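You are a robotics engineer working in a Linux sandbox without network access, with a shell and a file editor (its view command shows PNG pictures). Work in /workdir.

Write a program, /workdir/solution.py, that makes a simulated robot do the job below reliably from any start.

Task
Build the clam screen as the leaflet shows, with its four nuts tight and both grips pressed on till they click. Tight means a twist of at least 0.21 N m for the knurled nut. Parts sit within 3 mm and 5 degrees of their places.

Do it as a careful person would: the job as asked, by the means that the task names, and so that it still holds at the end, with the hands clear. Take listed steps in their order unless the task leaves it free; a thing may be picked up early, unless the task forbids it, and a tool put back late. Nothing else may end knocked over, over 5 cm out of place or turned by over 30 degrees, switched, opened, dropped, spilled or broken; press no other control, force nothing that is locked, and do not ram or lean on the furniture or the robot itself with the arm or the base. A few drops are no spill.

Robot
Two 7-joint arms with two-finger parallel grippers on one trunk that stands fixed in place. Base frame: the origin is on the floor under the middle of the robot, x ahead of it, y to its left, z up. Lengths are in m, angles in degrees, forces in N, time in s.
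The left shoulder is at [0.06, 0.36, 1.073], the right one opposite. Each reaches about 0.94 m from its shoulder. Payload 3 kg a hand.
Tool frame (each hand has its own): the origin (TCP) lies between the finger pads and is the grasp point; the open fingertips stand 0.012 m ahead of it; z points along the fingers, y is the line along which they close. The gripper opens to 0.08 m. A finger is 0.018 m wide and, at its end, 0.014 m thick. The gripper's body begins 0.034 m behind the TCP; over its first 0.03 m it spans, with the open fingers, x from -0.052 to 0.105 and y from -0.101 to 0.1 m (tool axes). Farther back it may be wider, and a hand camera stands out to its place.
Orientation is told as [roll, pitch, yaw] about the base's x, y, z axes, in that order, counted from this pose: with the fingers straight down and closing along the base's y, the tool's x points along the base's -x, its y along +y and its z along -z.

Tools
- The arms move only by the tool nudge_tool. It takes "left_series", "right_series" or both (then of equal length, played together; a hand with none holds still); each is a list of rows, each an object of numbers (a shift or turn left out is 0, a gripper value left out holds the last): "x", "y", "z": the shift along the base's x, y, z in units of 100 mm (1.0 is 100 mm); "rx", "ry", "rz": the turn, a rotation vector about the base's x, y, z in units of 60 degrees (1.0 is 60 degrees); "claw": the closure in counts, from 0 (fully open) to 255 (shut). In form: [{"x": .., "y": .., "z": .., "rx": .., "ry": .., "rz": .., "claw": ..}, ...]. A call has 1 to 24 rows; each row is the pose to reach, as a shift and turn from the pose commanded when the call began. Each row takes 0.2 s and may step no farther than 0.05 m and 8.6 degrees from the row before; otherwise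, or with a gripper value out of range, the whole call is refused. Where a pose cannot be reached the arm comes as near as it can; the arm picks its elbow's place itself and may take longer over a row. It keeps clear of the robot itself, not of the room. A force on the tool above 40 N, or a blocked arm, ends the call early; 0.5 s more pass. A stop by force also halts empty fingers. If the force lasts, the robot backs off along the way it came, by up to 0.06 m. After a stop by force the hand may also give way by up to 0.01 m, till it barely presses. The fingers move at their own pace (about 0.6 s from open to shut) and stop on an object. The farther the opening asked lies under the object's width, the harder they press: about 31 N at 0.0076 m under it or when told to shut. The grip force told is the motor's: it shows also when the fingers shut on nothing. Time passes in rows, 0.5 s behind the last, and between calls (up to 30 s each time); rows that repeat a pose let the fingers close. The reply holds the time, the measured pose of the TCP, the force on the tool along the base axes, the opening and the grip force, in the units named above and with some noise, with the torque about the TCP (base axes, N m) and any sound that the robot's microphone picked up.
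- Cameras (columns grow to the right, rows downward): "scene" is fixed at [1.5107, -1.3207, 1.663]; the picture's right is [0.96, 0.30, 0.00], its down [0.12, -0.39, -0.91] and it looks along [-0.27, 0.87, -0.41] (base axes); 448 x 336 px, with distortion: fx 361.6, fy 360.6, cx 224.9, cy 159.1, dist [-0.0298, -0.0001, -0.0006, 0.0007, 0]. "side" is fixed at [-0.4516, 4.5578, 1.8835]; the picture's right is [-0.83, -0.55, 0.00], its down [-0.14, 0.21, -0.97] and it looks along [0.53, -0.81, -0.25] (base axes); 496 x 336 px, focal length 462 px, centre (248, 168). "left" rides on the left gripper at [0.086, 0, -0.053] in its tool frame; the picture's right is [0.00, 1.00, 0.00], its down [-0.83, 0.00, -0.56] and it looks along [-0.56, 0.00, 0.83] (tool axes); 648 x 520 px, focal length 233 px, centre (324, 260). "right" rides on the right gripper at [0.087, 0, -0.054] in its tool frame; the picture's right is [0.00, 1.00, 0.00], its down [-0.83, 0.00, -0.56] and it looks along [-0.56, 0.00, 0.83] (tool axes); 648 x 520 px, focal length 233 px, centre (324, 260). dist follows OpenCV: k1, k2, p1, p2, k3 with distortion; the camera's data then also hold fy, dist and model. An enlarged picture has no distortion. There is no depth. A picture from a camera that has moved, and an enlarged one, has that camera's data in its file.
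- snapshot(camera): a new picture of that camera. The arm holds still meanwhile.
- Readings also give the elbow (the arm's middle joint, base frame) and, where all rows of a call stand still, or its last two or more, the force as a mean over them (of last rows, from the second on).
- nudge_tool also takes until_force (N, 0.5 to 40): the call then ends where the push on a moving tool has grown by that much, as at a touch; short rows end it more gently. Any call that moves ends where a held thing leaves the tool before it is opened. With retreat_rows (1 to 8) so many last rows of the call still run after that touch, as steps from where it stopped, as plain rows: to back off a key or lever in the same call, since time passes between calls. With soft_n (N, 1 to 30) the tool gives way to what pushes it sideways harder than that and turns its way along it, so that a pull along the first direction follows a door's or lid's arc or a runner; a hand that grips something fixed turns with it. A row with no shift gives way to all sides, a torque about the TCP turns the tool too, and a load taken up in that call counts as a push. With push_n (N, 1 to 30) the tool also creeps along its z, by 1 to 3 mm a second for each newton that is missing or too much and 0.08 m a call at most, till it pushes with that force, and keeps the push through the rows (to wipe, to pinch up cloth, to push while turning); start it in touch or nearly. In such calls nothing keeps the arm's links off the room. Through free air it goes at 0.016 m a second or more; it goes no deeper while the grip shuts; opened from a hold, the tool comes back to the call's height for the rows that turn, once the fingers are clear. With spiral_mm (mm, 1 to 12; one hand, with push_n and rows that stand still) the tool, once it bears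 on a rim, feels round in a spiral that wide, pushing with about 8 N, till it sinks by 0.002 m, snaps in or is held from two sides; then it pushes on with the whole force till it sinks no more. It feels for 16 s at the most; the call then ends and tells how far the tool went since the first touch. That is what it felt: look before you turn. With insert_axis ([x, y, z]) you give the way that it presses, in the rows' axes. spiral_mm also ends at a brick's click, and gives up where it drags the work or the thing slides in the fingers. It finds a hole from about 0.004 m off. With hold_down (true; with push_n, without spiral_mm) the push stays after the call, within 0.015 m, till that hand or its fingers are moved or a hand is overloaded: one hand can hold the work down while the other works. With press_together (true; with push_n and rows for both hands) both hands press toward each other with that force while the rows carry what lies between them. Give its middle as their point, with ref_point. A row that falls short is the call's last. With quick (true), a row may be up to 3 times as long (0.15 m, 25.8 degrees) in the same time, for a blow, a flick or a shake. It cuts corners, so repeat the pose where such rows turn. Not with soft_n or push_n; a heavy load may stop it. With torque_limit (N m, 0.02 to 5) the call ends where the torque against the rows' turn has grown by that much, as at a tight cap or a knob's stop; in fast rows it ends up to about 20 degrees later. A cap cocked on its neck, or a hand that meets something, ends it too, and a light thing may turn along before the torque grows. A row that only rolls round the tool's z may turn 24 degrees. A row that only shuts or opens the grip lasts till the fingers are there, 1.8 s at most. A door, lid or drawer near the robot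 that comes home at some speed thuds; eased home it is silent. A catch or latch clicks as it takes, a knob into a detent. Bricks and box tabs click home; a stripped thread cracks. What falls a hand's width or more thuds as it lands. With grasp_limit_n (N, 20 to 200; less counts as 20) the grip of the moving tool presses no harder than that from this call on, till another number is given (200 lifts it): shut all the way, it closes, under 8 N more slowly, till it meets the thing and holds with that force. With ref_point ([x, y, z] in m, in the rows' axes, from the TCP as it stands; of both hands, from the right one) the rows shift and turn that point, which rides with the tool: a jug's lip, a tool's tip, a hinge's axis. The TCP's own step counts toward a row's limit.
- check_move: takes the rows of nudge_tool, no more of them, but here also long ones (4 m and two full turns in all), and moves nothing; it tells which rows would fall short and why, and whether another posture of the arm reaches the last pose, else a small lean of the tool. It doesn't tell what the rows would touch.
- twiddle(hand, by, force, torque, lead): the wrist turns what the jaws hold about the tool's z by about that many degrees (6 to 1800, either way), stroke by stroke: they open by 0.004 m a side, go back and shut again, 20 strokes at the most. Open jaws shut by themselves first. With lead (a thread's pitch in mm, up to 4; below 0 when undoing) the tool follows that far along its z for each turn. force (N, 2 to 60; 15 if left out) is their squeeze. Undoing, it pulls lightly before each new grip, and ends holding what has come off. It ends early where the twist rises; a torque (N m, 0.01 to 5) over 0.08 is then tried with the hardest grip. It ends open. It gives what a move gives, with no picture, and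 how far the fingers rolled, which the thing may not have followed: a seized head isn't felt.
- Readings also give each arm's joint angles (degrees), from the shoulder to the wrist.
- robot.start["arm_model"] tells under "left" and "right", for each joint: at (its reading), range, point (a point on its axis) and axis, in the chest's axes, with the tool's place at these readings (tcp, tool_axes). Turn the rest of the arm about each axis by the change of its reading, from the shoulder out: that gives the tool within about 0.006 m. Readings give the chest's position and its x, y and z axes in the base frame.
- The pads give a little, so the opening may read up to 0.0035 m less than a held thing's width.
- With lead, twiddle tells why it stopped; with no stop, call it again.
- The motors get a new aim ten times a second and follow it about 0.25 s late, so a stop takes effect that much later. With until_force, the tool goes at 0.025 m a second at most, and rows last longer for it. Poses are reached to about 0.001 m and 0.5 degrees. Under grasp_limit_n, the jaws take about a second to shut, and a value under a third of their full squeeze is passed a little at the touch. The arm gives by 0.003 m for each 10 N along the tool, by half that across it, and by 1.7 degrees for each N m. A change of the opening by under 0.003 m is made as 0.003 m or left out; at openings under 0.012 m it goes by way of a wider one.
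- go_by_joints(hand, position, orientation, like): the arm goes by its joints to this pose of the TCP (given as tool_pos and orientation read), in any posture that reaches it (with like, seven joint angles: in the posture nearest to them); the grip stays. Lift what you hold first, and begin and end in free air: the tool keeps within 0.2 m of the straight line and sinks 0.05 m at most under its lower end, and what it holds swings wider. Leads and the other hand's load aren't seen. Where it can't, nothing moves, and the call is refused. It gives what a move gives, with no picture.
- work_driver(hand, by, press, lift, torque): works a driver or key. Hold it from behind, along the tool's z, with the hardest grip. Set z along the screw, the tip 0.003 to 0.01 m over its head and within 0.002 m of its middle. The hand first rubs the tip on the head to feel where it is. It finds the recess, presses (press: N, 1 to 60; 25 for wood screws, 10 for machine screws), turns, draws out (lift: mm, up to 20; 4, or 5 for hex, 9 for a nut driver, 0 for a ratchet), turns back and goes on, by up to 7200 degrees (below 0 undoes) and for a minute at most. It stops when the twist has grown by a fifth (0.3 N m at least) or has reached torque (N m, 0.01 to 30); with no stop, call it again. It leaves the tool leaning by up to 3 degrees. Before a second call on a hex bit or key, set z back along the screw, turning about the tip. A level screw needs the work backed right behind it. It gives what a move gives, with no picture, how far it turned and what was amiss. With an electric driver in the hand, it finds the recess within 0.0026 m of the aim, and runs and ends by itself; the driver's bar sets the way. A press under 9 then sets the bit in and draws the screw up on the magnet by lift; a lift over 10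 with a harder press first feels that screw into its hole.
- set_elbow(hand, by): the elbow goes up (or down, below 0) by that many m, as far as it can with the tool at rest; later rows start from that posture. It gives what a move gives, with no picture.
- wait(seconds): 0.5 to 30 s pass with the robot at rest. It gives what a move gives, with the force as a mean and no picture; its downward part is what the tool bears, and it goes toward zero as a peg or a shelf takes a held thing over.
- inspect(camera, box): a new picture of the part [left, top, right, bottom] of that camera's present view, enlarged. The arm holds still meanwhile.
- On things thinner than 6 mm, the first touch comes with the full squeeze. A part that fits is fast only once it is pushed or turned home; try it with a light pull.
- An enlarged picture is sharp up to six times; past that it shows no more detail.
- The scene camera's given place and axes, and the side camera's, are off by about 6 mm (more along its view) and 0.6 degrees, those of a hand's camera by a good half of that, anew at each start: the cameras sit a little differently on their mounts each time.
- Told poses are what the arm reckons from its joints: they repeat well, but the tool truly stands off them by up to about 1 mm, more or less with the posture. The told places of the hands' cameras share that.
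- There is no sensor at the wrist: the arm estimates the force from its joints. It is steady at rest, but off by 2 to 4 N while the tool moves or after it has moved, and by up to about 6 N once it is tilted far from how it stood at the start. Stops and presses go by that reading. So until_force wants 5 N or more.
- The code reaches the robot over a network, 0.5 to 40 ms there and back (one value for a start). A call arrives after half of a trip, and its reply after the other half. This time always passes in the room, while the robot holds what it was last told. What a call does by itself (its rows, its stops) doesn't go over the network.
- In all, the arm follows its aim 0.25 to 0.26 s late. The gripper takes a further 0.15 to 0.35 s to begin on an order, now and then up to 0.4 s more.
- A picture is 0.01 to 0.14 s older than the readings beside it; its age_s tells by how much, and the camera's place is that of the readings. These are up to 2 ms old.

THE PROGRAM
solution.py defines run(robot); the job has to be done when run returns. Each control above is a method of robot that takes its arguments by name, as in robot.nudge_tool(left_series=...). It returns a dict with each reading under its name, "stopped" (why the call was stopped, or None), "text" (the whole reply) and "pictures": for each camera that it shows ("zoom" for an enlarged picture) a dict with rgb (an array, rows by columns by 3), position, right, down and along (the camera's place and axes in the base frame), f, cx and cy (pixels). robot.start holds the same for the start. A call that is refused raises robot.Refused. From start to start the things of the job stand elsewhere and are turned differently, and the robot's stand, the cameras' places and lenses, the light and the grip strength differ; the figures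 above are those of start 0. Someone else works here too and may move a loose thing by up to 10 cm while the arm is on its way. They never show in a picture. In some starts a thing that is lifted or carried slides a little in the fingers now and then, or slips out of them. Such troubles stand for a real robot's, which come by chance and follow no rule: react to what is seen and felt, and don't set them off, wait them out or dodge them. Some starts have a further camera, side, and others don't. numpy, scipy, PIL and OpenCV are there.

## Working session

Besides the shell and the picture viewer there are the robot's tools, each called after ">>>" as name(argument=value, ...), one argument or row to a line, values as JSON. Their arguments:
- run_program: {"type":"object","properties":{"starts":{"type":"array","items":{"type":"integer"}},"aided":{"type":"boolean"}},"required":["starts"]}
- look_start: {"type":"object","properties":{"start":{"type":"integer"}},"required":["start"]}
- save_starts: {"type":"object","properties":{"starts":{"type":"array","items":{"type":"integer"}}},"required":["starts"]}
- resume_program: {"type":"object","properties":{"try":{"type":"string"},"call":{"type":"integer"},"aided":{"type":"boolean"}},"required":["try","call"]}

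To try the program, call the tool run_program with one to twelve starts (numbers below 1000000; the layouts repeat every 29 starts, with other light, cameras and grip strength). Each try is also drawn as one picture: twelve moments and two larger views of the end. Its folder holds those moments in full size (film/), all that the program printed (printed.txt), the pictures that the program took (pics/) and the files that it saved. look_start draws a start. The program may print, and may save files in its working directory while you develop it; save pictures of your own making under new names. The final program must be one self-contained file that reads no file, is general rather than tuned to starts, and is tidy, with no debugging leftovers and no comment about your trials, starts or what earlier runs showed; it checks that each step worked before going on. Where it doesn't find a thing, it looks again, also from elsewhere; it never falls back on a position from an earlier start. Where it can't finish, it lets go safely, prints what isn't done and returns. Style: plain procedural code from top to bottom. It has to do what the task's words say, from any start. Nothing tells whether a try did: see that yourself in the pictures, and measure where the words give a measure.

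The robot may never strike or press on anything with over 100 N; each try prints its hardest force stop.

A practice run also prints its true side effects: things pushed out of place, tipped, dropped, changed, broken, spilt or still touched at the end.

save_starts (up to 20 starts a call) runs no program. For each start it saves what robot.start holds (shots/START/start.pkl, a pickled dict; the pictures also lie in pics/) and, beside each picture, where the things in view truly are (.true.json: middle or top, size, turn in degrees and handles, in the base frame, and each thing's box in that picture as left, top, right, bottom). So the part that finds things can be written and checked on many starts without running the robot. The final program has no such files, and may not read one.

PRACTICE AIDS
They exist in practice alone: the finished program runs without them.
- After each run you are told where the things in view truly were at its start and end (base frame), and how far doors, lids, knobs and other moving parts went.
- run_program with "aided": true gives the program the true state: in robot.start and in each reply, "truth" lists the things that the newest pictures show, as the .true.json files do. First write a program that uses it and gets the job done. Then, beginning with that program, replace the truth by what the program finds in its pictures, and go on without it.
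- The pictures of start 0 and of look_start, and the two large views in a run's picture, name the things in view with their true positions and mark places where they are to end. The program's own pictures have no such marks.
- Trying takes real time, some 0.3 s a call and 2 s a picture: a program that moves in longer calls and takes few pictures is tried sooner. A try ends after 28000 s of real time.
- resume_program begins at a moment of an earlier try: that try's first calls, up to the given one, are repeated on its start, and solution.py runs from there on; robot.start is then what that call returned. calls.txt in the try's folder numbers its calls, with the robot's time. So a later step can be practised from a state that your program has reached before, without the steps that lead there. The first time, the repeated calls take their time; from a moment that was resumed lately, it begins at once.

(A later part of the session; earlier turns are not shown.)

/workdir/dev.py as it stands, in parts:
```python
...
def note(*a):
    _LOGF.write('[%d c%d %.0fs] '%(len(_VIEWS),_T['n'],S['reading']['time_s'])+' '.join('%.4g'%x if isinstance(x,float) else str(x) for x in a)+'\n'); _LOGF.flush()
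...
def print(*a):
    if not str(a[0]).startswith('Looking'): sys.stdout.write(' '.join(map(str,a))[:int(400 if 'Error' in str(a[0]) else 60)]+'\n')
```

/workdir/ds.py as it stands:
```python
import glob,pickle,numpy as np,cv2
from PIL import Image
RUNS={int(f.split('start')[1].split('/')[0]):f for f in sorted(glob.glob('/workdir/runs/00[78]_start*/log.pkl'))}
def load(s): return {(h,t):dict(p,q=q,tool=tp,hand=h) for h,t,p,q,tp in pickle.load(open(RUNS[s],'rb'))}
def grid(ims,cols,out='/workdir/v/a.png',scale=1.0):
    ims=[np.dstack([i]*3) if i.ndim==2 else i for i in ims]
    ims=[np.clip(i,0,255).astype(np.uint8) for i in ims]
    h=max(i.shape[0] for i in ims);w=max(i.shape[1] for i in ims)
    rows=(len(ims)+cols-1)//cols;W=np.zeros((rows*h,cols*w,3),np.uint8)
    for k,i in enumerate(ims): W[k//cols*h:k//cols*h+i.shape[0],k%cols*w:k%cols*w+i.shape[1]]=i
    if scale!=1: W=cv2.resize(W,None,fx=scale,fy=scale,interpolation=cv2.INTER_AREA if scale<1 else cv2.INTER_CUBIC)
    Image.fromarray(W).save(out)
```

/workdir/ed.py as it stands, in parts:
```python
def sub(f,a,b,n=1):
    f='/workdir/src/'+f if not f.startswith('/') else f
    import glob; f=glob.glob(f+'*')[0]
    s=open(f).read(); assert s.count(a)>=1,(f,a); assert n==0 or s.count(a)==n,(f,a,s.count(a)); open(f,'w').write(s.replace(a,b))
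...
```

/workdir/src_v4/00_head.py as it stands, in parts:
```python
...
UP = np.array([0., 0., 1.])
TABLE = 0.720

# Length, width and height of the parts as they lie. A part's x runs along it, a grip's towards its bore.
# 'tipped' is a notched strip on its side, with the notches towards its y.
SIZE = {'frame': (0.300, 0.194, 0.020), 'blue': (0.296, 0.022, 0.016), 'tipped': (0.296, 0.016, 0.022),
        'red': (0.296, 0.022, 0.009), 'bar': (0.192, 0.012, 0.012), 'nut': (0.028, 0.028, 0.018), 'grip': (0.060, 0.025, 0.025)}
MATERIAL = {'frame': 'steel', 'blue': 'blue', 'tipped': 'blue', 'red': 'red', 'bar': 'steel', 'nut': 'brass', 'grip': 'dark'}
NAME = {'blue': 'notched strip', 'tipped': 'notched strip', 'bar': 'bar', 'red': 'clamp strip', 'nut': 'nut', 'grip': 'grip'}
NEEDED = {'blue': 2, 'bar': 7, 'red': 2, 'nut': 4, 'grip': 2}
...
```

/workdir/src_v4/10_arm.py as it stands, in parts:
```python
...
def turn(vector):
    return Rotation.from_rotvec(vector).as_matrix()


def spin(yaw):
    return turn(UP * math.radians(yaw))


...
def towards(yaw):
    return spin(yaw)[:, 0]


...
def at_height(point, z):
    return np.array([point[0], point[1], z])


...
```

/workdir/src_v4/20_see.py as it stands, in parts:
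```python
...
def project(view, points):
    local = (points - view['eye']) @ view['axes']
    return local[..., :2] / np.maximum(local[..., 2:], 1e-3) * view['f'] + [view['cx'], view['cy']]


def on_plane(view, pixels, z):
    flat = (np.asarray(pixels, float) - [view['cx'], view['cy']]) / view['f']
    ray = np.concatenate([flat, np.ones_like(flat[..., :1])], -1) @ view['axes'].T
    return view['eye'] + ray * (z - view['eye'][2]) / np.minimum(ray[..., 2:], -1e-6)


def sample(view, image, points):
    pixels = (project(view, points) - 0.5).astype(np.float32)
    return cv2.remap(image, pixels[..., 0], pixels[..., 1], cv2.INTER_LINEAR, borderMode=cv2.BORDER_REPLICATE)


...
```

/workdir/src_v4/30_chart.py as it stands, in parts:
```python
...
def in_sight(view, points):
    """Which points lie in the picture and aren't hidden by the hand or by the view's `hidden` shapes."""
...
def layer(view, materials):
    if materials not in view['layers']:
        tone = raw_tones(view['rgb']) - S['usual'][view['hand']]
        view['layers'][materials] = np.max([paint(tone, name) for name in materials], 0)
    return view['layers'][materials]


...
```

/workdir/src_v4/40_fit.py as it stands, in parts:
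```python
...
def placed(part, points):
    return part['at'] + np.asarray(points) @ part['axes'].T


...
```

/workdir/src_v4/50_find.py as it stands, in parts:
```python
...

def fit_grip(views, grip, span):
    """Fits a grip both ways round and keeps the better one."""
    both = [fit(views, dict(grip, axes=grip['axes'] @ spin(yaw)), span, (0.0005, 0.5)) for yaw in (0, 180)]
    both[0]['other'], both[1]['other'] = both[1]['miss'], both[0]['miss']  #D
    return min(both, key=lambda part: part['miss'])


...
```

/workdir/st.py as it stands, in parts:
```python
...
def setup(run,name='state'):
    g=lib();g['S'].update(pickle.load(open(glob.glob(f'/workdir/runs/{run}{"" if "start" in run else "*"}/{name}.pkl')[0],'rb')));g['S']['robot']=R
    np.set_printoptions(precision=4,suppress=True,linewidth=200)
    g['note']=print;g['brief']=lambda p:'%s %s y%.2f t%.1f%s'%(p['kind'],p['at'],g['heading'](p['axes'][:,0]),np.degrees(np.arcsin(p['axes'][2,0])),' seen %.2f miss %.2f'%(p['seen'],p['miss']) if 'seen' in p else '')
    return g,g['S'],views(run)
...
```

```bash
cd /workdir && cat src/80_build.py src/90_run.py; cat dev.py; cat st.py; cat e5.py; cat ed.py
```

```text
# ---------------------------------------------------------------- building

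def make_seats():
    """The places of all parts in the order of the leaflet, in the frame's own axes."""
    seats = [make_part('blue', 0, v, 0.018, 0) for v in (-0.085, 0.085)]
    seats += [make_part('bar', 0.033 * i, 0, 0.022, 90) for i in range(-3, 4)]
    seats += [make_part('red', 0, v, 0.0305, 0) for v in (-0.085, 0.085)]
    seats += [make_part('nut', u, v, 0.044, 0) for u, v, _, _ in STUDS]
    seats += [dict(kind='grip', at=np.array([u, v, 0.040]), axes=turn([0, math.pi / 2, 0])) for u, v, _, _ in PEGS]
    return [dict(seat, filled=False, fast=seat['kind'] not in ('nut', 'grip')) for seat in seats]


def seat_goal(seat, yaw, rise=0.):
    """The seat in the room, with its part turned and raised."""
    goal = on_frame(seat)
    return dict(goal, at=goal['at'] + UP * rise, axes=spin(yaw) @ goal['axes'], yaw=yaw)


def plan_part(seat):
    """The easiest (cost, hold, goal, hand, part) for filling a seat."""
    kind = seat['kind']
    goals = [seat_goal(seat, yaw, 0.008 * (kind == 'grip')) for yaw in range(0, 360, 20 if kind in ('nut', 'grip') else 180)]
    plans = [(np.inf, None, None, None, None)]
    for part in loose(kind):
        top = heights(things(but=part))
        for hand in SIDE:
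            if reach_from(hand, part['at']) < 0.95:
                ways = ways_to_take(hand, part, True)[:24 if kind == 'nut' else 150]
                plans.append((*best_way(hand, ways, goals, top), hand, part))
    return min(plans, key=lambda plan: plan[0])


def sight_held(hand, view):
    """Notes where a held strip or nut really sits in the fingers, and masks the held part in the view."""
    check_hold(hand)
    hold, (point, axes) = S['hold'][hand], view['tool']
    if hold['kind'] in ('blue', 'red'):
        part = fit([view], carried(hand), 0.008, (0.01, 6), strip_rims(hold['kind']))
        note('held', brief(part), 'shift', ((part['at'] - carried(hand)['at']) @ axes * 1000).round(2), Rotation.from_matrix(axes.T @ part['axes'] @ carried(hand)['axes'].T @ axes).as_rotvec(degrees=True).round(2))  #D
        if part['seen'] > 0.45:
            S['hold'][hand] = dict(hold, at=(part['at'] - point) @ axes, axes=axes.T @ part['axes'])
    elif hold['kind'] == 'nut':
        depths = np.arange(0, 0.03, 0.0005)
        probes = point + np.array([[(0.0125, y, z) for z in depths] for y in (-0.0055, 0.0055)]) @ axes.T
        middle = depths[(sample(view, layer(view, ('brass',)), probes).max(0) > 0.5).argmin()] - 0.0035
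        note('nut depth %.1f' % (middle * 1000))  #D
        if middle > hold['at'][2] + 0.0025:
            S['hold'][hand] = dict(hold, at=at_height(hold['at'], middle))
    note('carried', hold['kind'], errors(carried(hand)), 'w', reading(hand, 'gripper_width'), reading(hand, 'grasp_force'))  #D
    view['hidden'] = [corners(carried(hand))]


def sight_frame(views):
    before = make_frame(place_of(S['frame']))
    frame = fit(views, before, 0.005, (0.00002, 0.01), frame_rims(), 0.0015)
    note('frame', brief(frame), errors(frame), (frame['doubt'][[0, 1, 5]] * 1000).round(2))  #D
    if frame['seen'] < 0.35 or apart(frame, before) > 0.008:
        raise Trouble('the frame is not where it was seen')
    S['frame'] = frame


def hover(hand, goal):
    """Goes to the pose over the frame that goal() gives, measuring the frame and any held part on the way."""
    point, axes = goal()
    strip = bool(S['hold'][hand]) and S['hold'][hand]['kind'] in ('blue', 'red')
    back = at_height(axes[:, 0] * 0.04 * strip - axes[:, 2] * 0.05, 0.02)
    sides = sorted([unit(at_height(axes[:, 1], 0)) * sign * 0.045 for sign in (1, -1)],
                   key=lambda side: np.linalg.norm(point + side - S['frame']['at']))
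    offsets = [back + side for side in sides] + [UP * 0.02 + side for side in sides] + [UP * 0.02]
    within = postures(hand, [(point + offset, axes) for offset in offsets])[1] > 4
    views = []
    for offset in (offsets[within.argmax() if within.any() else -1], 0):
        point, axes = goal()
        travel(hand, point + offset, axes)
        views.append(dict(look(hand), hidden=[]))
        if S['hold'][hand]:
            sight_held(hand, views[-1])
        views[-1]['hidden'] += [corners(on_frame(seat)) for seat in built('nut', 'grip')]
    sight_frame(views)
    move(hand, *goal())


def circle_down(hand, point, axes, depth, radius):
    """Sinks in small circles, a strip swinging its far end too, so that the held part finds its post or notch."""
    hold = S['hold'][hand]
    strip = hold['kind'] in ('blue', 'red')
    pivot = axes @ max(placed(hold, [(0.135, 0, 0), (-0.135, 0, 0)]), key=lambda hole: hole[0]) * strip
    poses = []
    for i in range(1, 25):
        swing = spin(0.55 * math.sin(i * math.pi / 6) * strip)
        poses.append((point + pivot - swing @ pivot + towards(45 * i) * radius - UP * depth * i / 24, swing @ axes))
    return play({hand: poses}, until_force=13)['stopped']


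def put_in(hand, seat, yaw):
    """Lowers the held part into its seat, a nut as far as its thread and a grip part of the way, and lets go."""
    def pose_over(rise):
        return tool_pose(seat_goal(seat, yaw, rise), S['hold'][hand])

    # Heights over the seat: where the part meets its stud, notch or peg, how far it is lowered, and how far it must get.
    entry, end, enough = {'blue': (0.039, -0.001, 0.003), 'red': (0.023, -0.001, 0.003), 'bar': (0.010, 0, 0.003),
                          'nut': (0.014, 0.004, 0.0095), 'grip': (0.023, 0.008, 0.013)}[seat['kind']]
    clear = 0.795 - corners(on_frame(seat))[:, 2].min()
    S['tried'].append((hand, *pose_over(0)))
    for radius in (0.0008, 0.0013, 0.0018):
        hover(hand, lambda: pose_over(clear))
        if not advance(hand, *pose_over(entry + 0.001), step=0.005, until_force=12):
            show(hand, 'entry')  #D
            circle_down(hand, *pose_over(entry + 0.001), 0.007, radius)
            note('felt %.1f' % ((pose(hand)[0][2] - pose_over(0)[0][2]) * 1000), reading(hand, 'contact_force'), bool(S['reading']['stopped']))  #D
            advance(hand, *pose_over(end), step=0.003, until_force=8)
        note('down %.1f' % ((pose(hand)[0][2] - pose_over(0)[0][2]) * 1000), reading(hand, 'contact_force'), bool(S['reading']['stopped']))  #D
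        check_hold(hand)
        if pose(hand)[0][2] - pose_over(0)[0][2] < enough:
            break
        move(hand, at_height(pose(hand)[0], pose_over(clear + 0.02)[0][2]), step=0.005)
    else:
        raise Trouble('a %s does not go into its seat' % NAME[seat['kind']])
    seat['filled'] = True
    S['tried'] = []
    if seat['kind'] == 'nut' and S['hold'][hand]['at'][2] < 0.007:
        S['hold'][hand] = None
        screw_down(hand, seat)
    elif seat['kind'] in ('nut', 'grip'):
        let_go(hand, 0.02)
    else:
        let_go(hand, 0.007)
        seat['filled'] = is_seated([look(hand)], seat)
        if not seat['filled']:
            raise Trouble('a %s is not seen in its seat' % NAME[seat['kind']])


def draw_rack(hand):
    """Where bars lie beyond reach, draws their rack a little nearer by the bar that the hand has just gripped."""
    farthest = max([reach_from(hand, bar['at']) for bar in loose('bar')], default=0)
    if farthest < 0.852 or S['rack drawn'] or len(loose('bar')) < 2:
        return
    S['rack drawn'] = True
    start = carried(hand)['at']
    shift = towards(bearing(hand, start)) * -min(farthest - 0.83, 0.042)
    move(hand, S['aim'][hand][0] + shift, step=0.003, until_force=20)
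    show(hand, 'drawn')  #D
    for part in loose('bar') + [S['origin'][hand]]:
        part['at'] = part['at'] + shift
    move(hand, S['aim'][hand][0] + towards(bearing(hand, start)) * 0.001)


def fill(seat):
    """Brings a part to its seat or, where none can be brought as things lie, makes that possible."""
    cost, hold, goal, hand, part = plan_part(seat)
    kind = seat['kind']
    if hand:
        note('plan', cost, hand, brief(part), brief(goal), np.degrees(split(hand, *tool_pose(part, hold))[0]).round())  #D
        if take(hand, part, hold):
            if kind == 'bar':
                draw_rack(hand)
            lift(hand)
            put_in(hand, seat, goal['yaw'])
    elif not loose(kind):
        raise Trouble('a %s is not in sight' % NAME[kind])
    elif not bring_frame():
        if kind not in ('nut', 'grip'):
            raise Trouble('the hands cannot get at a %s' % NAME[kind])
        user = min(SIDE, key=lambda hand: reach_from(hand, on_frame(seat)['at']))
        shift_part(min(loose(kind), key=lambda part: reach_from(user, part['at'])), [user], footprint(S['frame'], 0.03))


# ---------------------------------------------------------------- making fast

def reach_for(seat, rise, width):
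    """Brings the handier hand, pointing down, over a nut or grip on the frame; returns the hand."""
    point = on_frame(seat)['at'] + UP * rise
    top = heights(S['loose'] + [S['frame']] + [on_frame(other) for other in built() if other is not seat])
    options = []
    for hand in SIDE:
        poses = [(point, tool(bearing(hand, point) + side * SIDE[hand])) for side in range(45, 240, 15)]
        options += [(cost + reach_from(hand, point), hand, axes) for cost, (_, axes) in zip(strain(hand, poses, top, width), poses)]
    cost, hand, axes = min(options, key=lambda option: option[0])
    if not np.isfinite(cost):
        raise Trouble('the hands cannot get at a %s on the frame' % NAME[seat['kind']])
    travel(hand, point + UP * 0.07, axes, width)
    S['tried'].append((hand, point, axes))
    hover(hand, lambda: (on_frame(seat)['at'] + UP * (rise + 0.05), axes))
    return hand


def screw_down(hand, seat):
    """Runs down and tightens the nut between the fingers."""
    lowest = on_frame(seat)['at'][2] + 0.005
    for _ in range(7):
        snug = act('twiddle', hand=hand, by=1800, lead=1.0, torque=TIGHT)['stopped']
        S['aim'][hand] = pose(hand)
        show(hand, 'twiddle')  #D
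        unwind(hand)
        if pose(hand)[0][2] < lowest:
            snug = True
            move(hand, at_height(pose(hand)[0], lowest + 0.001))
        if snug and tighten(hand, seat):
            seat['fast'] = True
            move(hand, S['aim'][hand][0] + UP * 0.04, step=0.02)
            return
    raise Trouble('a nut does not get tight')


def tighten(hand, seat):
    """Turns a snug nut on with the hardest grip till the pads slip; tells whether the twist is then a tight nut's."""
    point = S['aim'][hand][0]
    start = tool(bearing(hand, point) + 135 * SIDE[hand] + 30)
    felt = []
    for limit in [{}] * 4 + [dict(torque_limit=TIGHT)] * 3:
        move(hand, point, start, 0.042)
        if abs(set_jaws(hand, 0) - SIZE['nut'][0]) > 0.004:
            seat['filled'] = False
            raise Trouble('a nut is not on its stud')
        force = reading(hand, 'grasp_force')  #D
        felt.append(bool(play({hand: [(point, spin(-8 * i) @ start) for i in range(1, 7)]}, **limit)['stopped']))
        set_jaws(hand, 0.042)
    look(hand); note('twists', force, felt, [t['yaw'] for t in _T['truth'] if t['name'] == 'knurled nut' and np.linalg.norm(t['centre'] - point) < 0.02])  #D
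    return sum(felt[4:]) >= 2


def press_home(seat):
    """Presses the grip that stands on its peg with the fingertips till it clicks."""
    hand = reach_for(seat, 0.045, 0)
    head = on_frame(seat)['at'] + UP * 0.044
    move(hand, head + UP * 0.028, step=0.01, until_force=12)
    touched = advance(hand, head - UP * 0.006, step=0.003, until_force=6)
    note('touch %.1f' % ((pose(hand)[0][2] - head[2]) * 1000), touched, S['sounds'][-60:])  #D
    seat['filled'] = bool(touched)
    for push in (24, 30, 30) if touched else ():
        play({hand: [S['aim'][hand]] * 12}, push_n=push)
        note('pressed %.1f' % ((pose(hand)[0][2] - head[2]) * 1000), reading(hand, 'contact_force'))  #D
        seat['fast'] = S['sounds'].count('snap') > sum(other['fast'] for other in built('grip'))
        if seat['fast']:
            break
    move(hand, head + UP * 0.04, step=0.02)
    settle(hand)
    if not seat['fast']:
        raise Trouble('a grip does not click home')


def fasten(seat):
    if seat['kind'] == 'grip':
        press_home(seat)
    else:
        hand = reach_for(seat, 0.009, 0.042)
        move(hand, on_frame(seat)['at'] + UP * 0.009, step=0.005, until_force=9)
        screw_down(hand, seat)


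# ---------------------------------------------------------------- the job

def get_ready():
    """Raises the hands, learns the table and calibrates the hands' cameras."""
    together({hand: home(hand) for hand in SIDE}, 0.045, 0.08)
    views = survey_views()
    for view in views[::2]:
        learn_table(view)
    S['top'] = table_top(views)
    marks = []
    for nut in find_nuts(views, S['top'] > 0):
        if nut['seen'] > 0.3 and all(np.linalg.norm(at_height(nut['at'], 0.738) - mark) > 0.02 for mark in marks):
            marks.append(at_height(nut['at'], 0.738))
    if not marks:
        raise Trouble('no nut is in sight')
    for hand in reversed(SIDE):
        calibrate(hand, np.array(marks))
    views = [mounted(view) for view in views]
    S['top'] = table_top(views)
    take_stock(views)


def free_hands():
    """Puts back what a hand still holds, and takes the hands out of the work."""
    for hand in SIDE:
        S['aim'][hand] = pose(hand)
    for hand in SIDE:
        if S['hold'][hand] and reading(hand, 'gripper_width') > 0.002:
            set_down(hand, S['origin'][hand])
        S['hold'][hand] = None
        if pose(hand)[0][2] < 0.82:
            let_go(hand, 0.007)
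        unwind(hand)
    for hand in SIDE:
        park(hand)


def build():
    """Takes the leaflet's next step until none is left."""
    idle = 0
    while next_seat():
        seat, count = next_seat(), len(built())
        if seat['filled']:
            fasten(seat)
            continue
        if not built():
            bring_frame()
        if loose('tipped'):
            stand_up(loose('tipped')[0])
        else:
            fill(seat)
        idle = idle + 1 if len(built()) == count else 0
        if idle > 5:
            raise Trouble('the work does not advance')
        if not idle and len(built(seat['kind'])) == NEEDED[seat['kind']]: checkpoint(seat['kind'])  #D


def run(robot):
    S.update(robot=robot, reading=robot.start, sounds='', usual={}, seats=make_seats(), loose=[], tried=[], origin={},
             ground=np.full(GRID.shape[:2], TABLE), mount={hand: np.zeros(6) for hand in SIDE},
             sag=dict.fromkeys(SIDE, 0.), hold=dict.fromkeys(SIDE))
    S['rack drawn'] = False
    S['aim'] = {hand: pose(hand) for hand in SIDE}
    work()


def work():
    setbacks = []
    while next_seat() and setbacks.count(len(built())) < 6:
        try:
            if 'frame' in S:
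                free_hands()
                take_stock(survey_views((0, -0.03, 0.03)[len(setbacks) % 3]))
            else:
                get_ready()
            checkpoint('stock%d' % len(setbacks))  #D
            build()
        except (Trouble, S['robot'].Refused) as trouble:
            note('TROUBLE', trouble, where())  #D
            print('Looking again:', str(trouble)[:70])
            setbacks.append(len(built()))
    for _ in range(3):
        try:
            free_hands()
            break
        except (Trouble, S['robot'].Refused) as trouble:
            print('The hands are not clear yet:', trouble)
    left = [NAME[seat['kind']] for seat in S['seats'] if not (seat['filled'] and seat['fast'])]
    print('Not in place or not fast: %s.' % ', '.join(left) if left else 'The screen is built.')


import pickle,sys,traceback
_LOGF=open('log.txt','w'); _VIEWS=[]; _T={'truth':[],'n':0}
np.set_printoptions(precision=4,suppress=True,linewidth=250)
_NAME={'tipped':'notched strip','frame':'screen frame','blue':'notched strip','red':'clamp strip','bar':'screen bar','nut':'knurled nut','grip':'hand grip'}
def note(*a):
    _LOGF.write('[%d c%d %.0fs] '%(len(_VIEWS),_T['n'],S['reading']['time_s'])+' '.join('%.4g'%x if isinstance(x,float) else str(x) for x in a)+'\n'); _LOGF.flush()
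def watch(name,r):
    _T['n']+=1
    if name=='snapshot': _T['truth']=r.get('truth') or []
    for l in r['text'].splitlines():
        if l.startswith('heard') or 'left the' in l or 'slip' in l: note('!!',name,l[:200])
def where():
    return ' < '.join(f.name for f in traceback.extract_tb(sys.exc_info()[2])[:0:-1])
def errors(p):
    c=[t for t in _T['truth'] if t['name']==_NAME[p['kind']]]
    if not c: return '-'
    t=min(c,key=lambda t:np.linalg.norm(t['centre']-p['at']));e=(np.array(t['centre'])-p['at'])*1000
    if p['kind']=='frame': e[2]=0
    if np.abs(e).max()>40: return 'X'
    dy=wrap(t['yaw']+(90 if p['kind']=='bar' else 0)-heading(p['axes'][:,0]),180)
    return 'E%.0f,%.0f,%.0f'%tuple(e)+('' if p['kind']=='nut' else ' y%.0f'%dy)+' t%d'%t['tilt']
def extra(r):
    std=('time_s','left_','right_','chest','left joints','right joints','truth','stopped')
    return ' | '.join(l for l in r['text'].split('\n') if not l.startswith(std))[:260]
def show(h,tag=''):
    r=S['reading']; d=(pose(h)[0]-S['aim'][h][0])*1000
    note(tag,h[0],pose(h)[0],'off',d.round(1),'F',r[h+'_contact_force'],'T',r[h+'_wrist_torque'],'w',r[h+'_gripper_width'],r[h+'_grasp_force'],(r['stopped'] or '')[:90],extra(r))
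def brief(p):
    return '%s %s y%.2f t%.1f%s'%(p['kind'],p['at'],heading(p['axes'][:,0]),np.degrees(np.arcsin(np.clip(p['axes'][2,0],-1,1))),' seen %.2f miss %.2f'%(p['seen'],p['miss']) if 'seen' in p else '')+(' other %.2f'%p['other'] if 'other' in p else '')
def keep(v):
    v={k:x for k,x in v.items() if k not in('layers','rgb')}|{'png':cv2.imencode('.png',v['rgb'],[cv2.IMWRITE_PNG_COMPRESSION,1])[1],'truth':_T['truth'],'held':S['hold'][v['hand']],'frame':S.get('frame'),'filled':[s['filled'] for s in S['seats']]}
    _VIEWS.append(v)
def dump(name='state'):
    pickle.dump({k:v for k,v in S.items() if k!='robot'},open(name+'.pkl','wb'))
def checkpoint(name):
    note('CHECKPOINT',name); dump(name)
def restore(robot,path):
    S.update(pickle.load(open(path,'rb'))); S['robot']=robot; S['reading']=robot.start if 'left_tool_pos' in robot.start else S['reading']
def guarded(f):
    def run(robot):
        try: f(robot)
        except Exception: note(traceback.format_exc()); print(traceback.format_exc()[-300:])
        finally: note('END'); dump(); pickle.dump(_VIEWS,open('views.pkl','wb'))
    return run
def print(*a):
    if not str(a[0]).startswith('Looking'): sys.stdout.write(' '.join(map(str,a))[:int(400 if 'Error' in str(a[0]) else 60)]+'\n')
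import pickle,glob,numpy as np,cv2,os
from ds import grid
def lib():
    g={}
    exec(''.join(open(f).read() for f in sorted(glob.glob('/workdir/src/*.py'))),g); return g
def state(run):
    return pickle.load(open(glob.glob(f'/workdir/runs/{run}{"" if "start" in run else "*"}/state.pkl')[0],'rb'))
def rect(g,v,origin,ex,ey,nx,ny,res,tick=0.005):
    a=(np.arange(nx)-nx/2+.5)*res;b=(np.arange(ny)-ny/2+.5)*res
    P=np.array(origin)+a[None,:,None]*np.array(ex)-b[:,None,None]*np.array(ey)
    im=g['sample'](v,v['rgb'],P).copy()
    im=np.clip(255*(im/255.)**0.8,0,255).astype(np.uint8)
    for i in range(-100,101):
        for j in range(-100,101):
            x=int(nx/2+i*tick/res);y=int(ny/2-j*tick/res)
            if 0<=x<nx and 0<=y<ny: im[y,x]=(0,255,0);
            if i==0 and j==0: cv2.drawMarker(im,(x,y),(255,0,0),cv2.MARKER_CROSS,9)
    return im
def views(run):
    V=pickle.load(open(glob.glob(f'/workdir/runs/{run}{"" if "start" in run else "*"}/views.pkl')[0],'rb'))
    class L(list):
        def __getitem__(s,i):
            if isinstance(i,slice): return [s[k] for k in range(*i.indices(len(s)))]
            v=list.__getitem__(s,i);return dict(v,rgb=cv2.imdecode(v['png'],1),layers={})
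    return L(V)
class R: start=pickle.load(open('/workdir/shots/0/start.pkl','rb'))
def setup(run,name='state'):
    g=lib();g['S'].update(pickle.load(open(glob.glob(f'/workdir/runs/{run}{"" if "start" in run else "*"}/{name}.pkl')[0],'rb')));g['S']['robot']=R
    np.set_printoptions(precision=4,suppress=True,linewidth=200)
    g['note']=print;g['brief']=lambda p:'%s %s y%.2f t%.1f%s'%(p['kind'],p['at'],g['heading'](p['axes'][:,0]),np.degrees(np.arcsin(p['axes'][2,0])),' seen %.2f miss %.2f'%(p['seen'],p['miss']) if 'seen' in p else '')
    return g,g['S'],views(run)
def overlay(g,v,part,rims=None,span=0.0015,z=2,im=None):
    im=cv2.resize(v['rgb'],None,fx=z,fy=z,interpolation=cv2.INTER_CUBIC) if im is None else im
    for rim,m in rims or [(g['rim_of'](part['kind']),(g['MATERIAL'][part['kind']],))]:
        l,e,n,gr,mass=g['edge_marks'](v,g['layer'](v,m),part,rim,span)
        for a,b,c in zip(g['project'](v,g['placed'](part,l))*z,g['project'](v,e)*z,mass):
            cv2.circle(im,tuple(int(x) for x in a),3,(0,255,0),1)
            if c>0.3: cv2.circle(im,tuple(int(x) for x in b),1,(255,255,0),-1)
    return im
def inhand(g,v,hold):
    p,a=v['tool'];return dict(hold,at=p+a@hold['at'],axes=a@hold['axes'])
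run=guarded(run)
def sub(f,a,b,n=1):
    f='/workdir/src/'+f if not f.startswith('/') else f
    import glob; f=glob.glob(f+'*')[0]
    s=open(f).read(); assert s.count(a)>=1,(f,a); assert n==0 or s.count(a)==n,(f,a,s.count(a)); open(f,'w').write(s.replace(a,b))
def func(f,name,new):
    import glob,re; f=glob.glob('/workdir/src/'+f+'*')[0]; s=open(f).read()
    i=s.index('def '+name+'('); m=re.search(r'\n\n\n',s[i:]); j=i+m.end() if m else len(s)
    open(f,'w').write(s[:i]+(new.strip('\n')+'\n\n\n' if new.strip() else '')+s[j:])
def add(f,new):
    import glob; f=glob.glob('/workdir/src/'+f+'*')[0]; open(f,'a').write(new.strip('\n')+'\n\n\n')
```

```bash
cd /workdir && cat lg.py sg.sh pv.py; grep -n "TROUBLE\|!!\|CHECKPOINT" runs/025_start7/log.txt | cut -c1-220 | head -40; grep -n "TROUBLE\|!!\|CHECKPOINT" runs/025_start28/log.txt | cut -c1-220 | head -40
```

```text
import sys,re,glob
def story(f,limit=900):
    out=[];kind=''
    for l in open(f):
        m=re.match(r'\[(\d+) c(\d+) (\d+)s\] (.*)',l)
        if not m: 
            if 'Error' in l: out.append('EXC:'+l.strip()[:80])
            continue
        v,c,t,x=m.groups();w=x.split()
        if w[0]=='plan': out.append('|%s%s@%s'%(w[2][0].upper(),w[3][:2],v))
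        elif w[0]=='shift': out.append('|sh@'+v)
        elif w[0]=='down': out.append('' if abs(float(w[1]))<3 else w[1])
        elif w[0]=='standup': out.append('|UP@'+v)
        elif w[0]=='drag': out.append('|DRAG')
        elif w[0]=='drawn': out.append('drawn')
        elif w[0]=='twiddle': out.append('tw')
        elif w[0]=='twists': out.append('T')
        elif w[0] in('touch','pressed'): out.append(w[0][0]+w[1])
        elif w[0]=='TROUBLE': out.append('<<%s@%s c%s>>'%(' '.join(w[1:])[:44],v,c))
        elif w[0]=='!!': out.append('!'+' '.join(w[2:]).replace('stopped in row','')[:38]+'!')
        elif w[0]=='END': out.append('END %ss'%t)
    return ' '.join(out)[:limit]
if __name__=='__main__':
    lim=int(sys.argv[2]) if len(sys.argv)>2 else 900
    for f in sorted(glob.glob('/workdir/runs/%s*/log.txt'%sys.argv[1]),key=lambda f:int(f.split('start')[1].split('/')[0])):
        print(f.split('start')[1].split('/')[0],story(f,lim))
#!/bin/bash
# sg.sh run from to [width]: log lines between two view counts
awk -v a=$2 -v b=$3 '{n=substr($1,2)+0; if($1~/^\[/ && n>=a && n<=b && $4!="CHECKPOINT") print}' /workdir/runs/$1/log.txt | sed 's/ s\]/]/; s/head pan.*//; s/  */ /g' | cut -c1-${4:-230}
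# pv.py run i,j,k [scale] [crop x0,y0,x1,y1]
from st import *
import sys
V=views(sys.argv[1]);idx=[int(i) for i in sys.argv[2].split(',')];sc=float(sys.argv[3]) if len(sys.argv)>3 else 0.5
c=[int(x) for x in sys.argv[4].split(',')] if len(sys.argv)>4 else (0,0,648,520)
grid([V[i]['rgb'][c[1]:c[3],c[0]:c[2]] for i in idx],min(len(idx),4),scale=sc)
7:[17 c37 58s] CHECKPOINT stock0
69:[47 c188 343s] CHECKPOINT blue
140:[82 c329 565s] CHECKPOINT bar
165:[92 c371 632s] CHECKPOINT red
214:[109 c542 1331s] !! nudge_tool stopped in row 4 (right hand): the held thing left the tool; the commanded pose is now the measured one
215:[109 c542 1331s] TROUBLE stopped in row 4 (right hand): the held thing left the tool; the commanded pose is now the measured one travel < hover < put_in < fill < build
217:[113 c553 1352s] CHECKPOINT stock1
221:[115 c563 1370s] !! nudge_tool heard: thud
222:[115 c563 1370s] !! nudge_tool stopped in row 6 (right hand): the held thing left the tool; the commanded pose is now the measured one
223:[115 c563 1370s] TROUBLE stopped in row 6 (right hand): the held thing left the tool; the commanded pose is now the measured one travel < hover < put_in < fill < build
225:[119 c573 1389s] CHECKPOINT stock2
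241:[125 c606 1451s] !! nudge_tool heard: thud, thud, thud, thud
242:[125 c607 1453s] !! nudge_tool heard: thud
243:[125 c607 1453s] CHECKPOINT nut
246:[127 c616 1595s] !! twiddle stopped: it turns too hard, or the strokes slip, at about 0.14 N m
248:[127 c618 1600s] TROUBLE a nut is not on its stud tighten < screw_down < fasten < build
250:[131 c631 1622s] CHECKPOINT stock3
251:[131 c631 1622s] TROUBLE a nut is not in sight fill < build
253:[135 c642 1646s] CHECKPOINT stock4
254:[135 c642 1646s] TROUBLE a nut is not in sight fill < build
256:[139 c653 1669s] CHECKPOINT stock5
257:[139 c653 1669s] TROUBLE a nut is not in sight fill < build
7:[18 c40 63s] CHECKPOINT stock0
65:[46 c181 337s] CHECKPOINT blue
136:[81 c324 561s] CHECKPOINT bar
161:[91 c366 629s] CHECKPOINT red
165:[93 c374 644s] TROUBLE the fingers do not hold the nut check_hold < take < fill < build
167:[97 c386 667s] CHECKPOINT stock1
214:[114 c557 1359s] !! nudge_tool stopped in row 4 (left hand): the held thing left the tool; the commanded pose is now the measured one
215:[114 c557 1359s] TROUBLE stopped in row 4 (left hand): the held thing left the tool; the commanded pose is now the measured one travel < hover < put_in < fill < build
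217:[118 c567 1378s] CHECKPOINT stock2
221:[120 c576 1397s] !! nudge_tool stopped in row 6 (right hand): the held thing left the tool; the commanded pose is now the measured one
222:[120 c576 1397s] TROUBLE stopped in row 6 (right hand): the held thing left the tool; the commanded pose is now the measured one move < lift < fill < build
223:[120 c577 1399s] TROUBLE the nut has left the fingers carry < set_down < free_hands
225:[124 c589 1422s] CHECKPOINT stock4
237:[128 c612 1467s] CHECKPOINT nut
246:[130 c632 1939s] TROUBLE a nut does not get tight screw_down < fasten < build
248:[134 c644 1962s] CHECKPOINT stock5
257:[136 c664 2448s] TROUBLE a nut does not get tight screw_down < fasten < build
259:[140 c679 2476s] CHECKPOINT stock6
264:[142 c692 2770s] !! twiddle stopped: it turns too hard, or the strokes slip, at about 0.17 N m
266:[142 c694 2775s] TROUBLE a nut is not on its stud tighten < screw_down < fasten < build
268:[146 c706 2797s] CHECKPOINT stock7
269:[146 c706 2797s] TROUBLE a nut cannot be moved shift_part < fill < build
271:[150 c717 2821s] CHECKPOINT stock8
272:[150 c717 2821s] TROUBLE a nut is not in sight fill < build
```

```bash
cd /workdir && cp -r src src_v5 2>/dev/null; cat > p1.py <<'EOF'
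from ed import *
sub('00',"""# Length, width and height of the parts as they lie. A part's x runs along it, a grip's towards its bore.
# 'tipped' is a notched strip on its side, with the notches towards its y.
""","""# Length, width and height of the parts as they lie. A part's x runs along it, a grip's towards its bore.
# 'tipped' is a notched strip on its side, with the notches towards its y.
# A nut that has fallen comes to rest in one of three ways, with its top tilted towards its x by TILT.
FALLEN = ('leaning', 'on edge', 'upturned')
TILT = {'nut': 0, 'leaning': 41, 'on edge': 90, 'upturned': 180}
""")
sub('00',"""'nut': (0.028, 0.028, 0.018), 'grip': (0.060, 0.025, 0.025)}""","""'grip': (0.060, 0.025, 0.025), 'nut': (0.028, 0.028, 0.018),
        'leaning': (0.030, 0.028, 0.030), 'on edge': (0.018, 0.028, 0.028), 'upturned': (0.028, 0.028, 0.018)}""")
sub('00',"""'red': 'clamp strip', 'nut': 'nut', 'grip': 'grip'}""","""'red': 'clamp strip', 'grip': 'grip',
        **dict.fromkeys(TILT, 'nut')}""")
sub('50',"def fit_grip(",'''def nut_shape(tilt):
    """A nut's disc and collar, each as the points of its two rims, about the nut's middle."""
    circle = np.array([towards(a) for a in range(0, 360, 20)])
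    pieces = [np.r_[circle * radius + UP * low, circle * radius + UP * high]
              for radius, low, high in ((0.0135, -0.003, 0.009), (0.0065, -0.009, -0.003))]
    return np.array(pieces) @ turn([0, math.radians(tilt), 0]).T


def nut_rise(tilt):
    return -nut_shape(tilt)[..., 2].min()


def fit_lie(views, nut, span):
    """Of the ways in which a nut can lie, on the table or on other things, the one that best fills its silhouettes."""
    ticks = np.arange(-span - 30, span + 31) * 0.001
    lies = [(kind, nut['axes'] @ spin(yaw)) for kind in TILT for yaw in (range(0, 360, 8) if TILT[kind] % 180 else (0,))]
    shapes = {kind: nut_shape(TILT[kind]) for kind in TILT}
    found = []
    for level in TABLE + np.array([0, 0.012, 0.02, 0.028, 0.038, 0.045]):
        plane = at_height(nut['at'], level + 0.01) + np.stack(np.broadcast_arrays(ticks[:, None], ticks[None], 0.), -1)
        weights = [(in_sight(view, plane) / (view['eye'][2] - level - 0.01) ** 2).astype(np.float32) for view in views]
        brass = [(2 * sample(view, layer(view, ('brass',)), plane) - 1) * weight for view, weight in zip(views, weights)]
        for kind, axes in lies[int(level > TABLE):]:
            part = dict(kind=kind, at=at_height(nut['at'], level - shapes[kind][..., 2].min()), axes=axes)
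            masks = np.zeros((len(views), 61, 61), np.float32)
            for view, mask in zip(views, masks):
                for piece in on_plane(view, project(view, placed(part, shapes[kind])), level + 0.01) - nut['at']:
                    cv2.fillConvexPoly(mask, cv2.convexHull(np.rint(piece[:, 1::-1] * 16000 + 480).astype(np.int32)), 1, shift=4)
            score = sum(cv2.matchTemplate(image, mask, cv2.TM_CCORR) for image, mask in zip(brass, masks))
            i, j = np.unravel_index(score.argmax(), score.shape)
            area = sum((weight[i:i + 61, j:j + 61] * mask).sum() for weight, mask in zip(weights, masks))
            part.update(at=at_height(plane[i + 30, j + 30], part['at'][2]), seen=float(score.max() / (area + 1)))
            found.append((score.max() * (1 - 0.02 * (kind != 'nut') - 0.03 * (level > TABLE)), part))
    best = max(f[0] for f in found)  #D
    note('lie', {k: '%.3f' % (max(f[0] for f in found if f[1]['kind'] == k) / best) for k in TILT})  #D
    return max(found, key=lambda entry: entry[0])[1]


def fit_grip(''')
EOF
python3 p1.py; cat > t1.py <<'EOF'
from st import *
import time
for run,name,groups in (('025_start7','stock2',[range(109,113),range(113,115),range(115,119),range(119,121),range(121,123)]),('025_start28','stock4',[range(114,118),range(118,120),range(120,124),range(124,126)]),('022_start8','state',[range(104,108),range(108,110)])):
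    g,S,V=setup(run,name)
    g['brief']=lambda p:'%s %s y%.0f seen %.2f'%(p['kind'],p['at'],g['heading'](p['axes'][:,0]),p['seen'])
    for gr in groups:
        vs=[V[i] for i in gr]
        print(run,gr,[(np.round(t['centre'],4).tolist(),t['tilt'],round(t['yaw'])) for t in vs[-1]['truth'] if t['name']=='knurled nut'])
        for s,f in zip(S['seats'],vs[0]['filled']): s['filled']=f
        vs=g['without'](vs,g['built']('nut'))
        for n in g['find_nuts'](vs,S['top']>0):
            t=time.time(); p=g['fit_lie'](vs,n,20); print('   ',g['brief'](n),'->',g['brief'](p),'%.1fs'%(time.time()-t))
EOF
python3 t1.py
```

```text
025_start7 range(109, 113) [([0.539, 0.042, 0.774], 0, -119), ([0.746, -0.546, 0.729], 0, 103)]
lie {'nut': '1.000', 'leaning': '0.986', 'on edge': '0.966', 'upturned': '0.936'}
    nut [ 0.7449 -0.545   0.7289] y0 seen 1.00 -> nut [ 0.7449 -0.545   0.729 ] y0 seen 0.86 1.2s
lie {'nut': '1.000', 'leaning': '0.986', 'on edge': '0.966', 'upturned': '0.936'}
    nut [ 0.7449 -0.545   0.7289] y-0 seen 1.00 -> nut [ 0.7449 -0.545   0.729 ] y-0 seen 0.86 1.1s
lie {'nut': '1.000', 'leaning': '0.987', 'on edge': '0.966', 'upturned': '0.936'}
    nut [ 0.7449 -0.5451  0.7289] y0 seen 1.00 -> nut [ 0.7449 -0.5451  0.729 ] y0 seen 0.86 1.1s
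lie {'nut': '1.000', 'leaning': '0.986', 'on edge': '0.966', 'upturned': '0.936'}
    nut [ 0.7449 -0.545   0.7289] y0 seen 1.00 -> nut [ 0.7449 -0.545   0.729 ] y0 seen 0.86 1.2s
025_start7 range(113, 115) [([0.539, 0.042, 0.774], 0, -119), ([0.746, -0.546, 0.729], 0, 103)]
lie {'nut': '1.000', 'leaning': '0.938', 'on edge': '0.928', 'upturned': '0.879'}
    nut [ 0.7459 -0.5447  0.7293] y-0 seen 1.00 -> nut [ 0.7459 -0.5447  0.729 ] y-0 seen 0.89 0.6s
lie {'nut': '1.000', 'leaning': '0.938', 'on edge': '0.928', 'upturned': '0.879'}
    nut [ 0.7459 -0.5447  0.7293] y-0 seen 1.00 -> nut [ 0.7459 -0.5447  0.729 ] y-0 seen 0.89 0.6s
lie {'nut': '1.000', 'leaning': '0.938', 'on edge': '0.928', 'upturned': '0.879'}
    nut [ 0.7459 -0.5447  0.7292] y-0 seen 1.00 -> nut [ 0.7459 -0.5447  0.729 ] y-0 seen 0.89 0.6s
025_start7 range(115, 119) [([0.539, 0.042, 0.774], 0, -119), ([0.827, -0.644, 0.729], 180, -4)]
lie {'nut': '1.000', 'leaning': '0.999', 'on edge': '0.986', 'upturned': '0.994'}
    nut [ 0.8243 -0.6395  0.7282] y0 seen 1.00 -> nut [ 0.8243 -0.6385  0.729 ] y0 seen 0.81 1.2s
lie {'nut': '1.000', 'leaning': '0.997', 'on edge': '0.983', 'upturned': '0.995'}
    nut [ 0.8243 -0.6395  0.7283] y-0 seen 1.00 -> nut [ 0.8243 -0.6395  0.729 ] y-0 seen 0.81 1.1s
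lie {'nut': '0.999', 'leaning': '1.000', 'on edge': '0.987', 'upturned': '0.991'}
    nut [ 0.8244 -0.6396  0.7281] y0 seen 1.00 -> leaning [ 0.8244 -0.6396  0.7311] y112 seen 0.89 1.2s
lie {'nut': '0.998', 'leaning': '1.000', 'on edge': '0.987', 'upturned': '0.991'}
    nut [ 0.8244 -0.6397  0.728 ] y0 seen 1.00 -> leaning [ 0.8244 -0.6397  0.7311] y112 seen 0.89 1.2s
025_start7 range(119, 121) [([0.539, 0.042, 0.774], 0, -119), ([0.827, -0.644, 0.729], 180, -4)]
lie {'nut': '0.935', 'leaning': '0.876', 'on edge': '0.868', 'upturned': '1.000'}
    nut [ 0.8265 -0.6418  0.7248] y0 seen 1.00 -> upturned [ 0.8275 -0.6428  0.729 ] y0 seen 0.91 0.6s
lie {'nut': '0.935', 'leaning': '0.876', 'on edge': '0.868', 'upturned': '1.000'}
    nut [ 0.8265 -0.6418  0.7248] y-0 seen 1.00 -> upturned [ 0.8275 -0.6428  0.729 ] y-0 seen 0.91 0.6s
lie {'nut': '0.935', 'leaning': '0.876', 'on edge': '0.869', 'upturned': '1.000'}
    nut [ 0.8265 -0.6418  0.7248] y-0 seen 1.00 -> upturned [ 0.8275 -0.6428  0.729 ] y-0 seen 0.91 0.6s
025_start7 range(121, 123) []
lie {'nut': '0.936', 'leaning': '0.902', 'on edge': '0.891', 'upturned': '1.000'}
    nut [ 0.7205 -0.6359  0.7242] y0 seen 1.00 -> upturned [ 0.7205 -0.6349  0.729 ] y0 seen 0.87 0.6s
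lie {'nut': '0.936', 'leaning': '0.902', 'on edge': '0.891', 'upturned': '1.000'}
    nut [ 0.7205 -0.6359  0.7242] y0 seen 1.00 -> upturned [ 0.7205 -0.6349  0.729 ] y0 seen 0.87 0.6s
025_start28 range(114, 118) [([0.719, -0.195, 0.774], 0, -151), ([0.715, 0.075, 0.774], 0, 100)]
lie {'nut': '0.983', 'leaning': '0.911', 'on edge': '0.846', 'upturned': '1.000'}
    nut [0.6637 0.1234 0.7258] y-0 seen 0.99 -> upturned [0.6637 0.1244 0.729 ] y-0 seen 0.84 1.3s
lie {'nut': '0.983', 'leaning': '0.911', 'on edge': '0.846', 'upturned': '1.000'}
    nut [0.6637 0.1234 0.7258] y-0 seen 0.99 -> upturned [0.6637 0.1244 0.729 ] y-0 seen 0.84 1.3s
025_start28 range(118, 120) [([0.715, 0.075, 0.774], 0, 100), ([0.663, 0.123, 0.729], 180, 112), ([0.545, 0.073, 0.774], 0, 43)]
lie {'nut': '0.979', 'leaning': '0.936', 'on edge': '0.908', 'upturned': '1.000'}
    nut [0.6629 0.1235 0.725 ] y-0 seen 1.00 -> upturned [0.6629 0.1245 0.729 ] y-0 seen 0.87 0.6s
lie {'nut': '0.979', 'leaning': '0.936', 'on edge': '0.908', 'upturned': '1.000'}
    nut [0.6629 0.1235 0.725 ] y-0 seen 1.00 -> upturned [0.6629 0.1245 0.729 ] y-0 seen 0.87 0.6s
lie {'nut': '0.980', 'leaning': '0.936', 'on edge': '0.909', 'upturned': '1.000'}
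    nut [0.6629 0.1235 0.725 ] y-0 seen 1.00 -> upturned [0.6629 0.1245 0.729 ] y-0 seen 0.87 0.6s
025_start28 range(120, 124) [([0.719, -0.195, 0.774], 0, -151), ([0.715, 0.075, 0.774], 0, 100)]
lie {'nut': '0.964', 'leaning': '0.903', 'on edge': '0.840', 'upturned': '1.000'}
    nut [0.6639 0.1226 0.7253] y-0 seen 1.00 -> upturned [0.6639 0.1236 0.729 ] y-0 seen 0.85 1.1s
lie {'nut': '0.964', 'leaning': '0.903', 'on edge': '0.841', 'upturned': '1.000'}
    nut [0.6639 0.1226 0.7253] y-0 seen 1.00 -> upturned [0.6639 0.1236 0.729 ] y-0 seen 0.85 1.2s
lie {'nut': '0.964', 'leaning': '0.903', 'on edge': '0.840', 'upturned': '1.000'}
    nut [0.6639 0.1226 0.7253] y-0 seen 1.00 -> upturned [0.6639 0.1236 0.729 ] y-0 seen 0.85 1.1s
025_start28 range(124, 126) [([0.719, -0.195, 0.774], 0, -151), ([0.715, 0.075, 0.774], 0, 100)]
lie {'nut': '0.966', 'leaning': '0.931', 'on edge': '0.906', 'upturned': '1.000'}
    nut [0.6638 0.1221 0.7245] y-0 seen 0.96 -> upturned [0.6638 0.1231 0.729 ] y-0 seen 0.89 0.6s
lie {'nut': '0.966', 'leaning': '0.931', 'on edge': '0.906', 'upturned': '1.000'}
    nut [0.6638 0.1221 0.7245] y-0 seen 0.96 -> upturned [0.6638 0.1231 0.729 ] y-0 seen 0.89 0.6s
lie {'nut': '0.966', 'leaning': '0.931', 'on edge': '0.906', 'upturned': '1.000'}
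    nut [0.6638 0.1221 0.7245] y-0 seen 0.96 -> upturned [0.6638 0.1231 0.729 ] y-0 seen 0.89 0.6s
022_start8 range(104, 108) [([0.593, -0.258, 0.729], 0, 10), ([0.724, 0.116, 0.774], 0, 170)]
lie {'nut': '1.000', 'leaning': '0.973', 'on edge': '0.929', 'upturned': '0.910'}
    nut [ 0.5928 -0.2573  0.7279] y0 seen 1.00 -> nut [ 0.5928 -0.2573  0.729 ] y0 seen 0.82 1.2s
lie {'nut': '1.000', 'leaning': '0.973', 'on edge': '0.929', 'upturned': '0.910'}
    nut [ 0.5928 -0.2572  0.7279] y-0 seen 1.00 -> nut [ 0.5928 -0.2572  0.729 ] y-0 seen 0.82 1.2s
lie {'nut': '1.000', 'leaning': '0.973', 'on edge': '0.929', 'upturned': '0.910'}
    nut [ 0.5928 -0.2573  0.7279] y-0 seen 1.00 -> nut [ 0.5928 -0.2573  0.729 ] y-0 seen 0.82 1.2s
022_start8 range(108, 110) [([0.593, -0.258, 0.729], 0, 10), ([0.724, 0.116, 0.774], 0, 170)]
lie {'nut': '1.000', 'leaning': '0.939', 'on edge': '0.916', 'upturned': '0.883'}
    nut [ 0.5937 -0.2575  0.7291] y0 seen 1.00 -> nut [ 0.5937 -0.2575  0.729 ] y0 seen 0.91 0.6s
lie {'nut': '1.000', 'leaning': '0.939', 'on edge': '0.916', 'upturned': '0.883'}
    nut [ 0.5937 -0.2575  0.7291] y0 seen 1.00 -> nut [ 0.5937 -0.2575  0.729 ] y0 seen 0.91 0.6s
lie {'nut': '1.000', 'leaning': '0.939', 'on edge': '0.917', 'upturned': '0.883'}
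    nut [ 0.5937 -0.2575  0.7291] y0 seen 1.00 -> nut [ 0.5937 -0.2575  0.729 ] y0 seen 0.91 0.6s
```

```bash
cd /workdir; python3 lg.py 022_start8 2500 | cut -c500-; cat > t2.py <<'EOF'
from st import *
g,S,V=setup('022_start8','state')
top=S['top']>0
G=g['GRID']; print(G[top][:,0].min(),G[top][:,0].max(),G[top][:,1].min(),G[top][:,1].max(),len(V))
ims=[V[i]['rgb'] for i in (104,105,106,107)]
grid(ims,2,scale=0.75)
for i in (104,105,106,107): print(V[i]['hand'],V[i]['eye'])
EOF
python3 t2.py
```

```text
 <@119 c536>> |Lnu@123 <<a nut is not where it was seen take < fill <@125 c551>> <<a nut is not in sight fill < build@129 c560>> |Lnu@133 <<a nut is not where it was seen take < fill <@135 c573>> |Lnu@139 <<a nut is not where it was seen take < fill <@141 c589>> END 1554s
0.52 1.0420000000000005 -0.596 0.5980000000000011 141
left [0.7116 0.0304 1.1072]
left [0.7121 0.3707 1.1068]
right [ 0.7105 -0.0309  1.1067]
right [ 0.7106 -0.371   1.1078]
```

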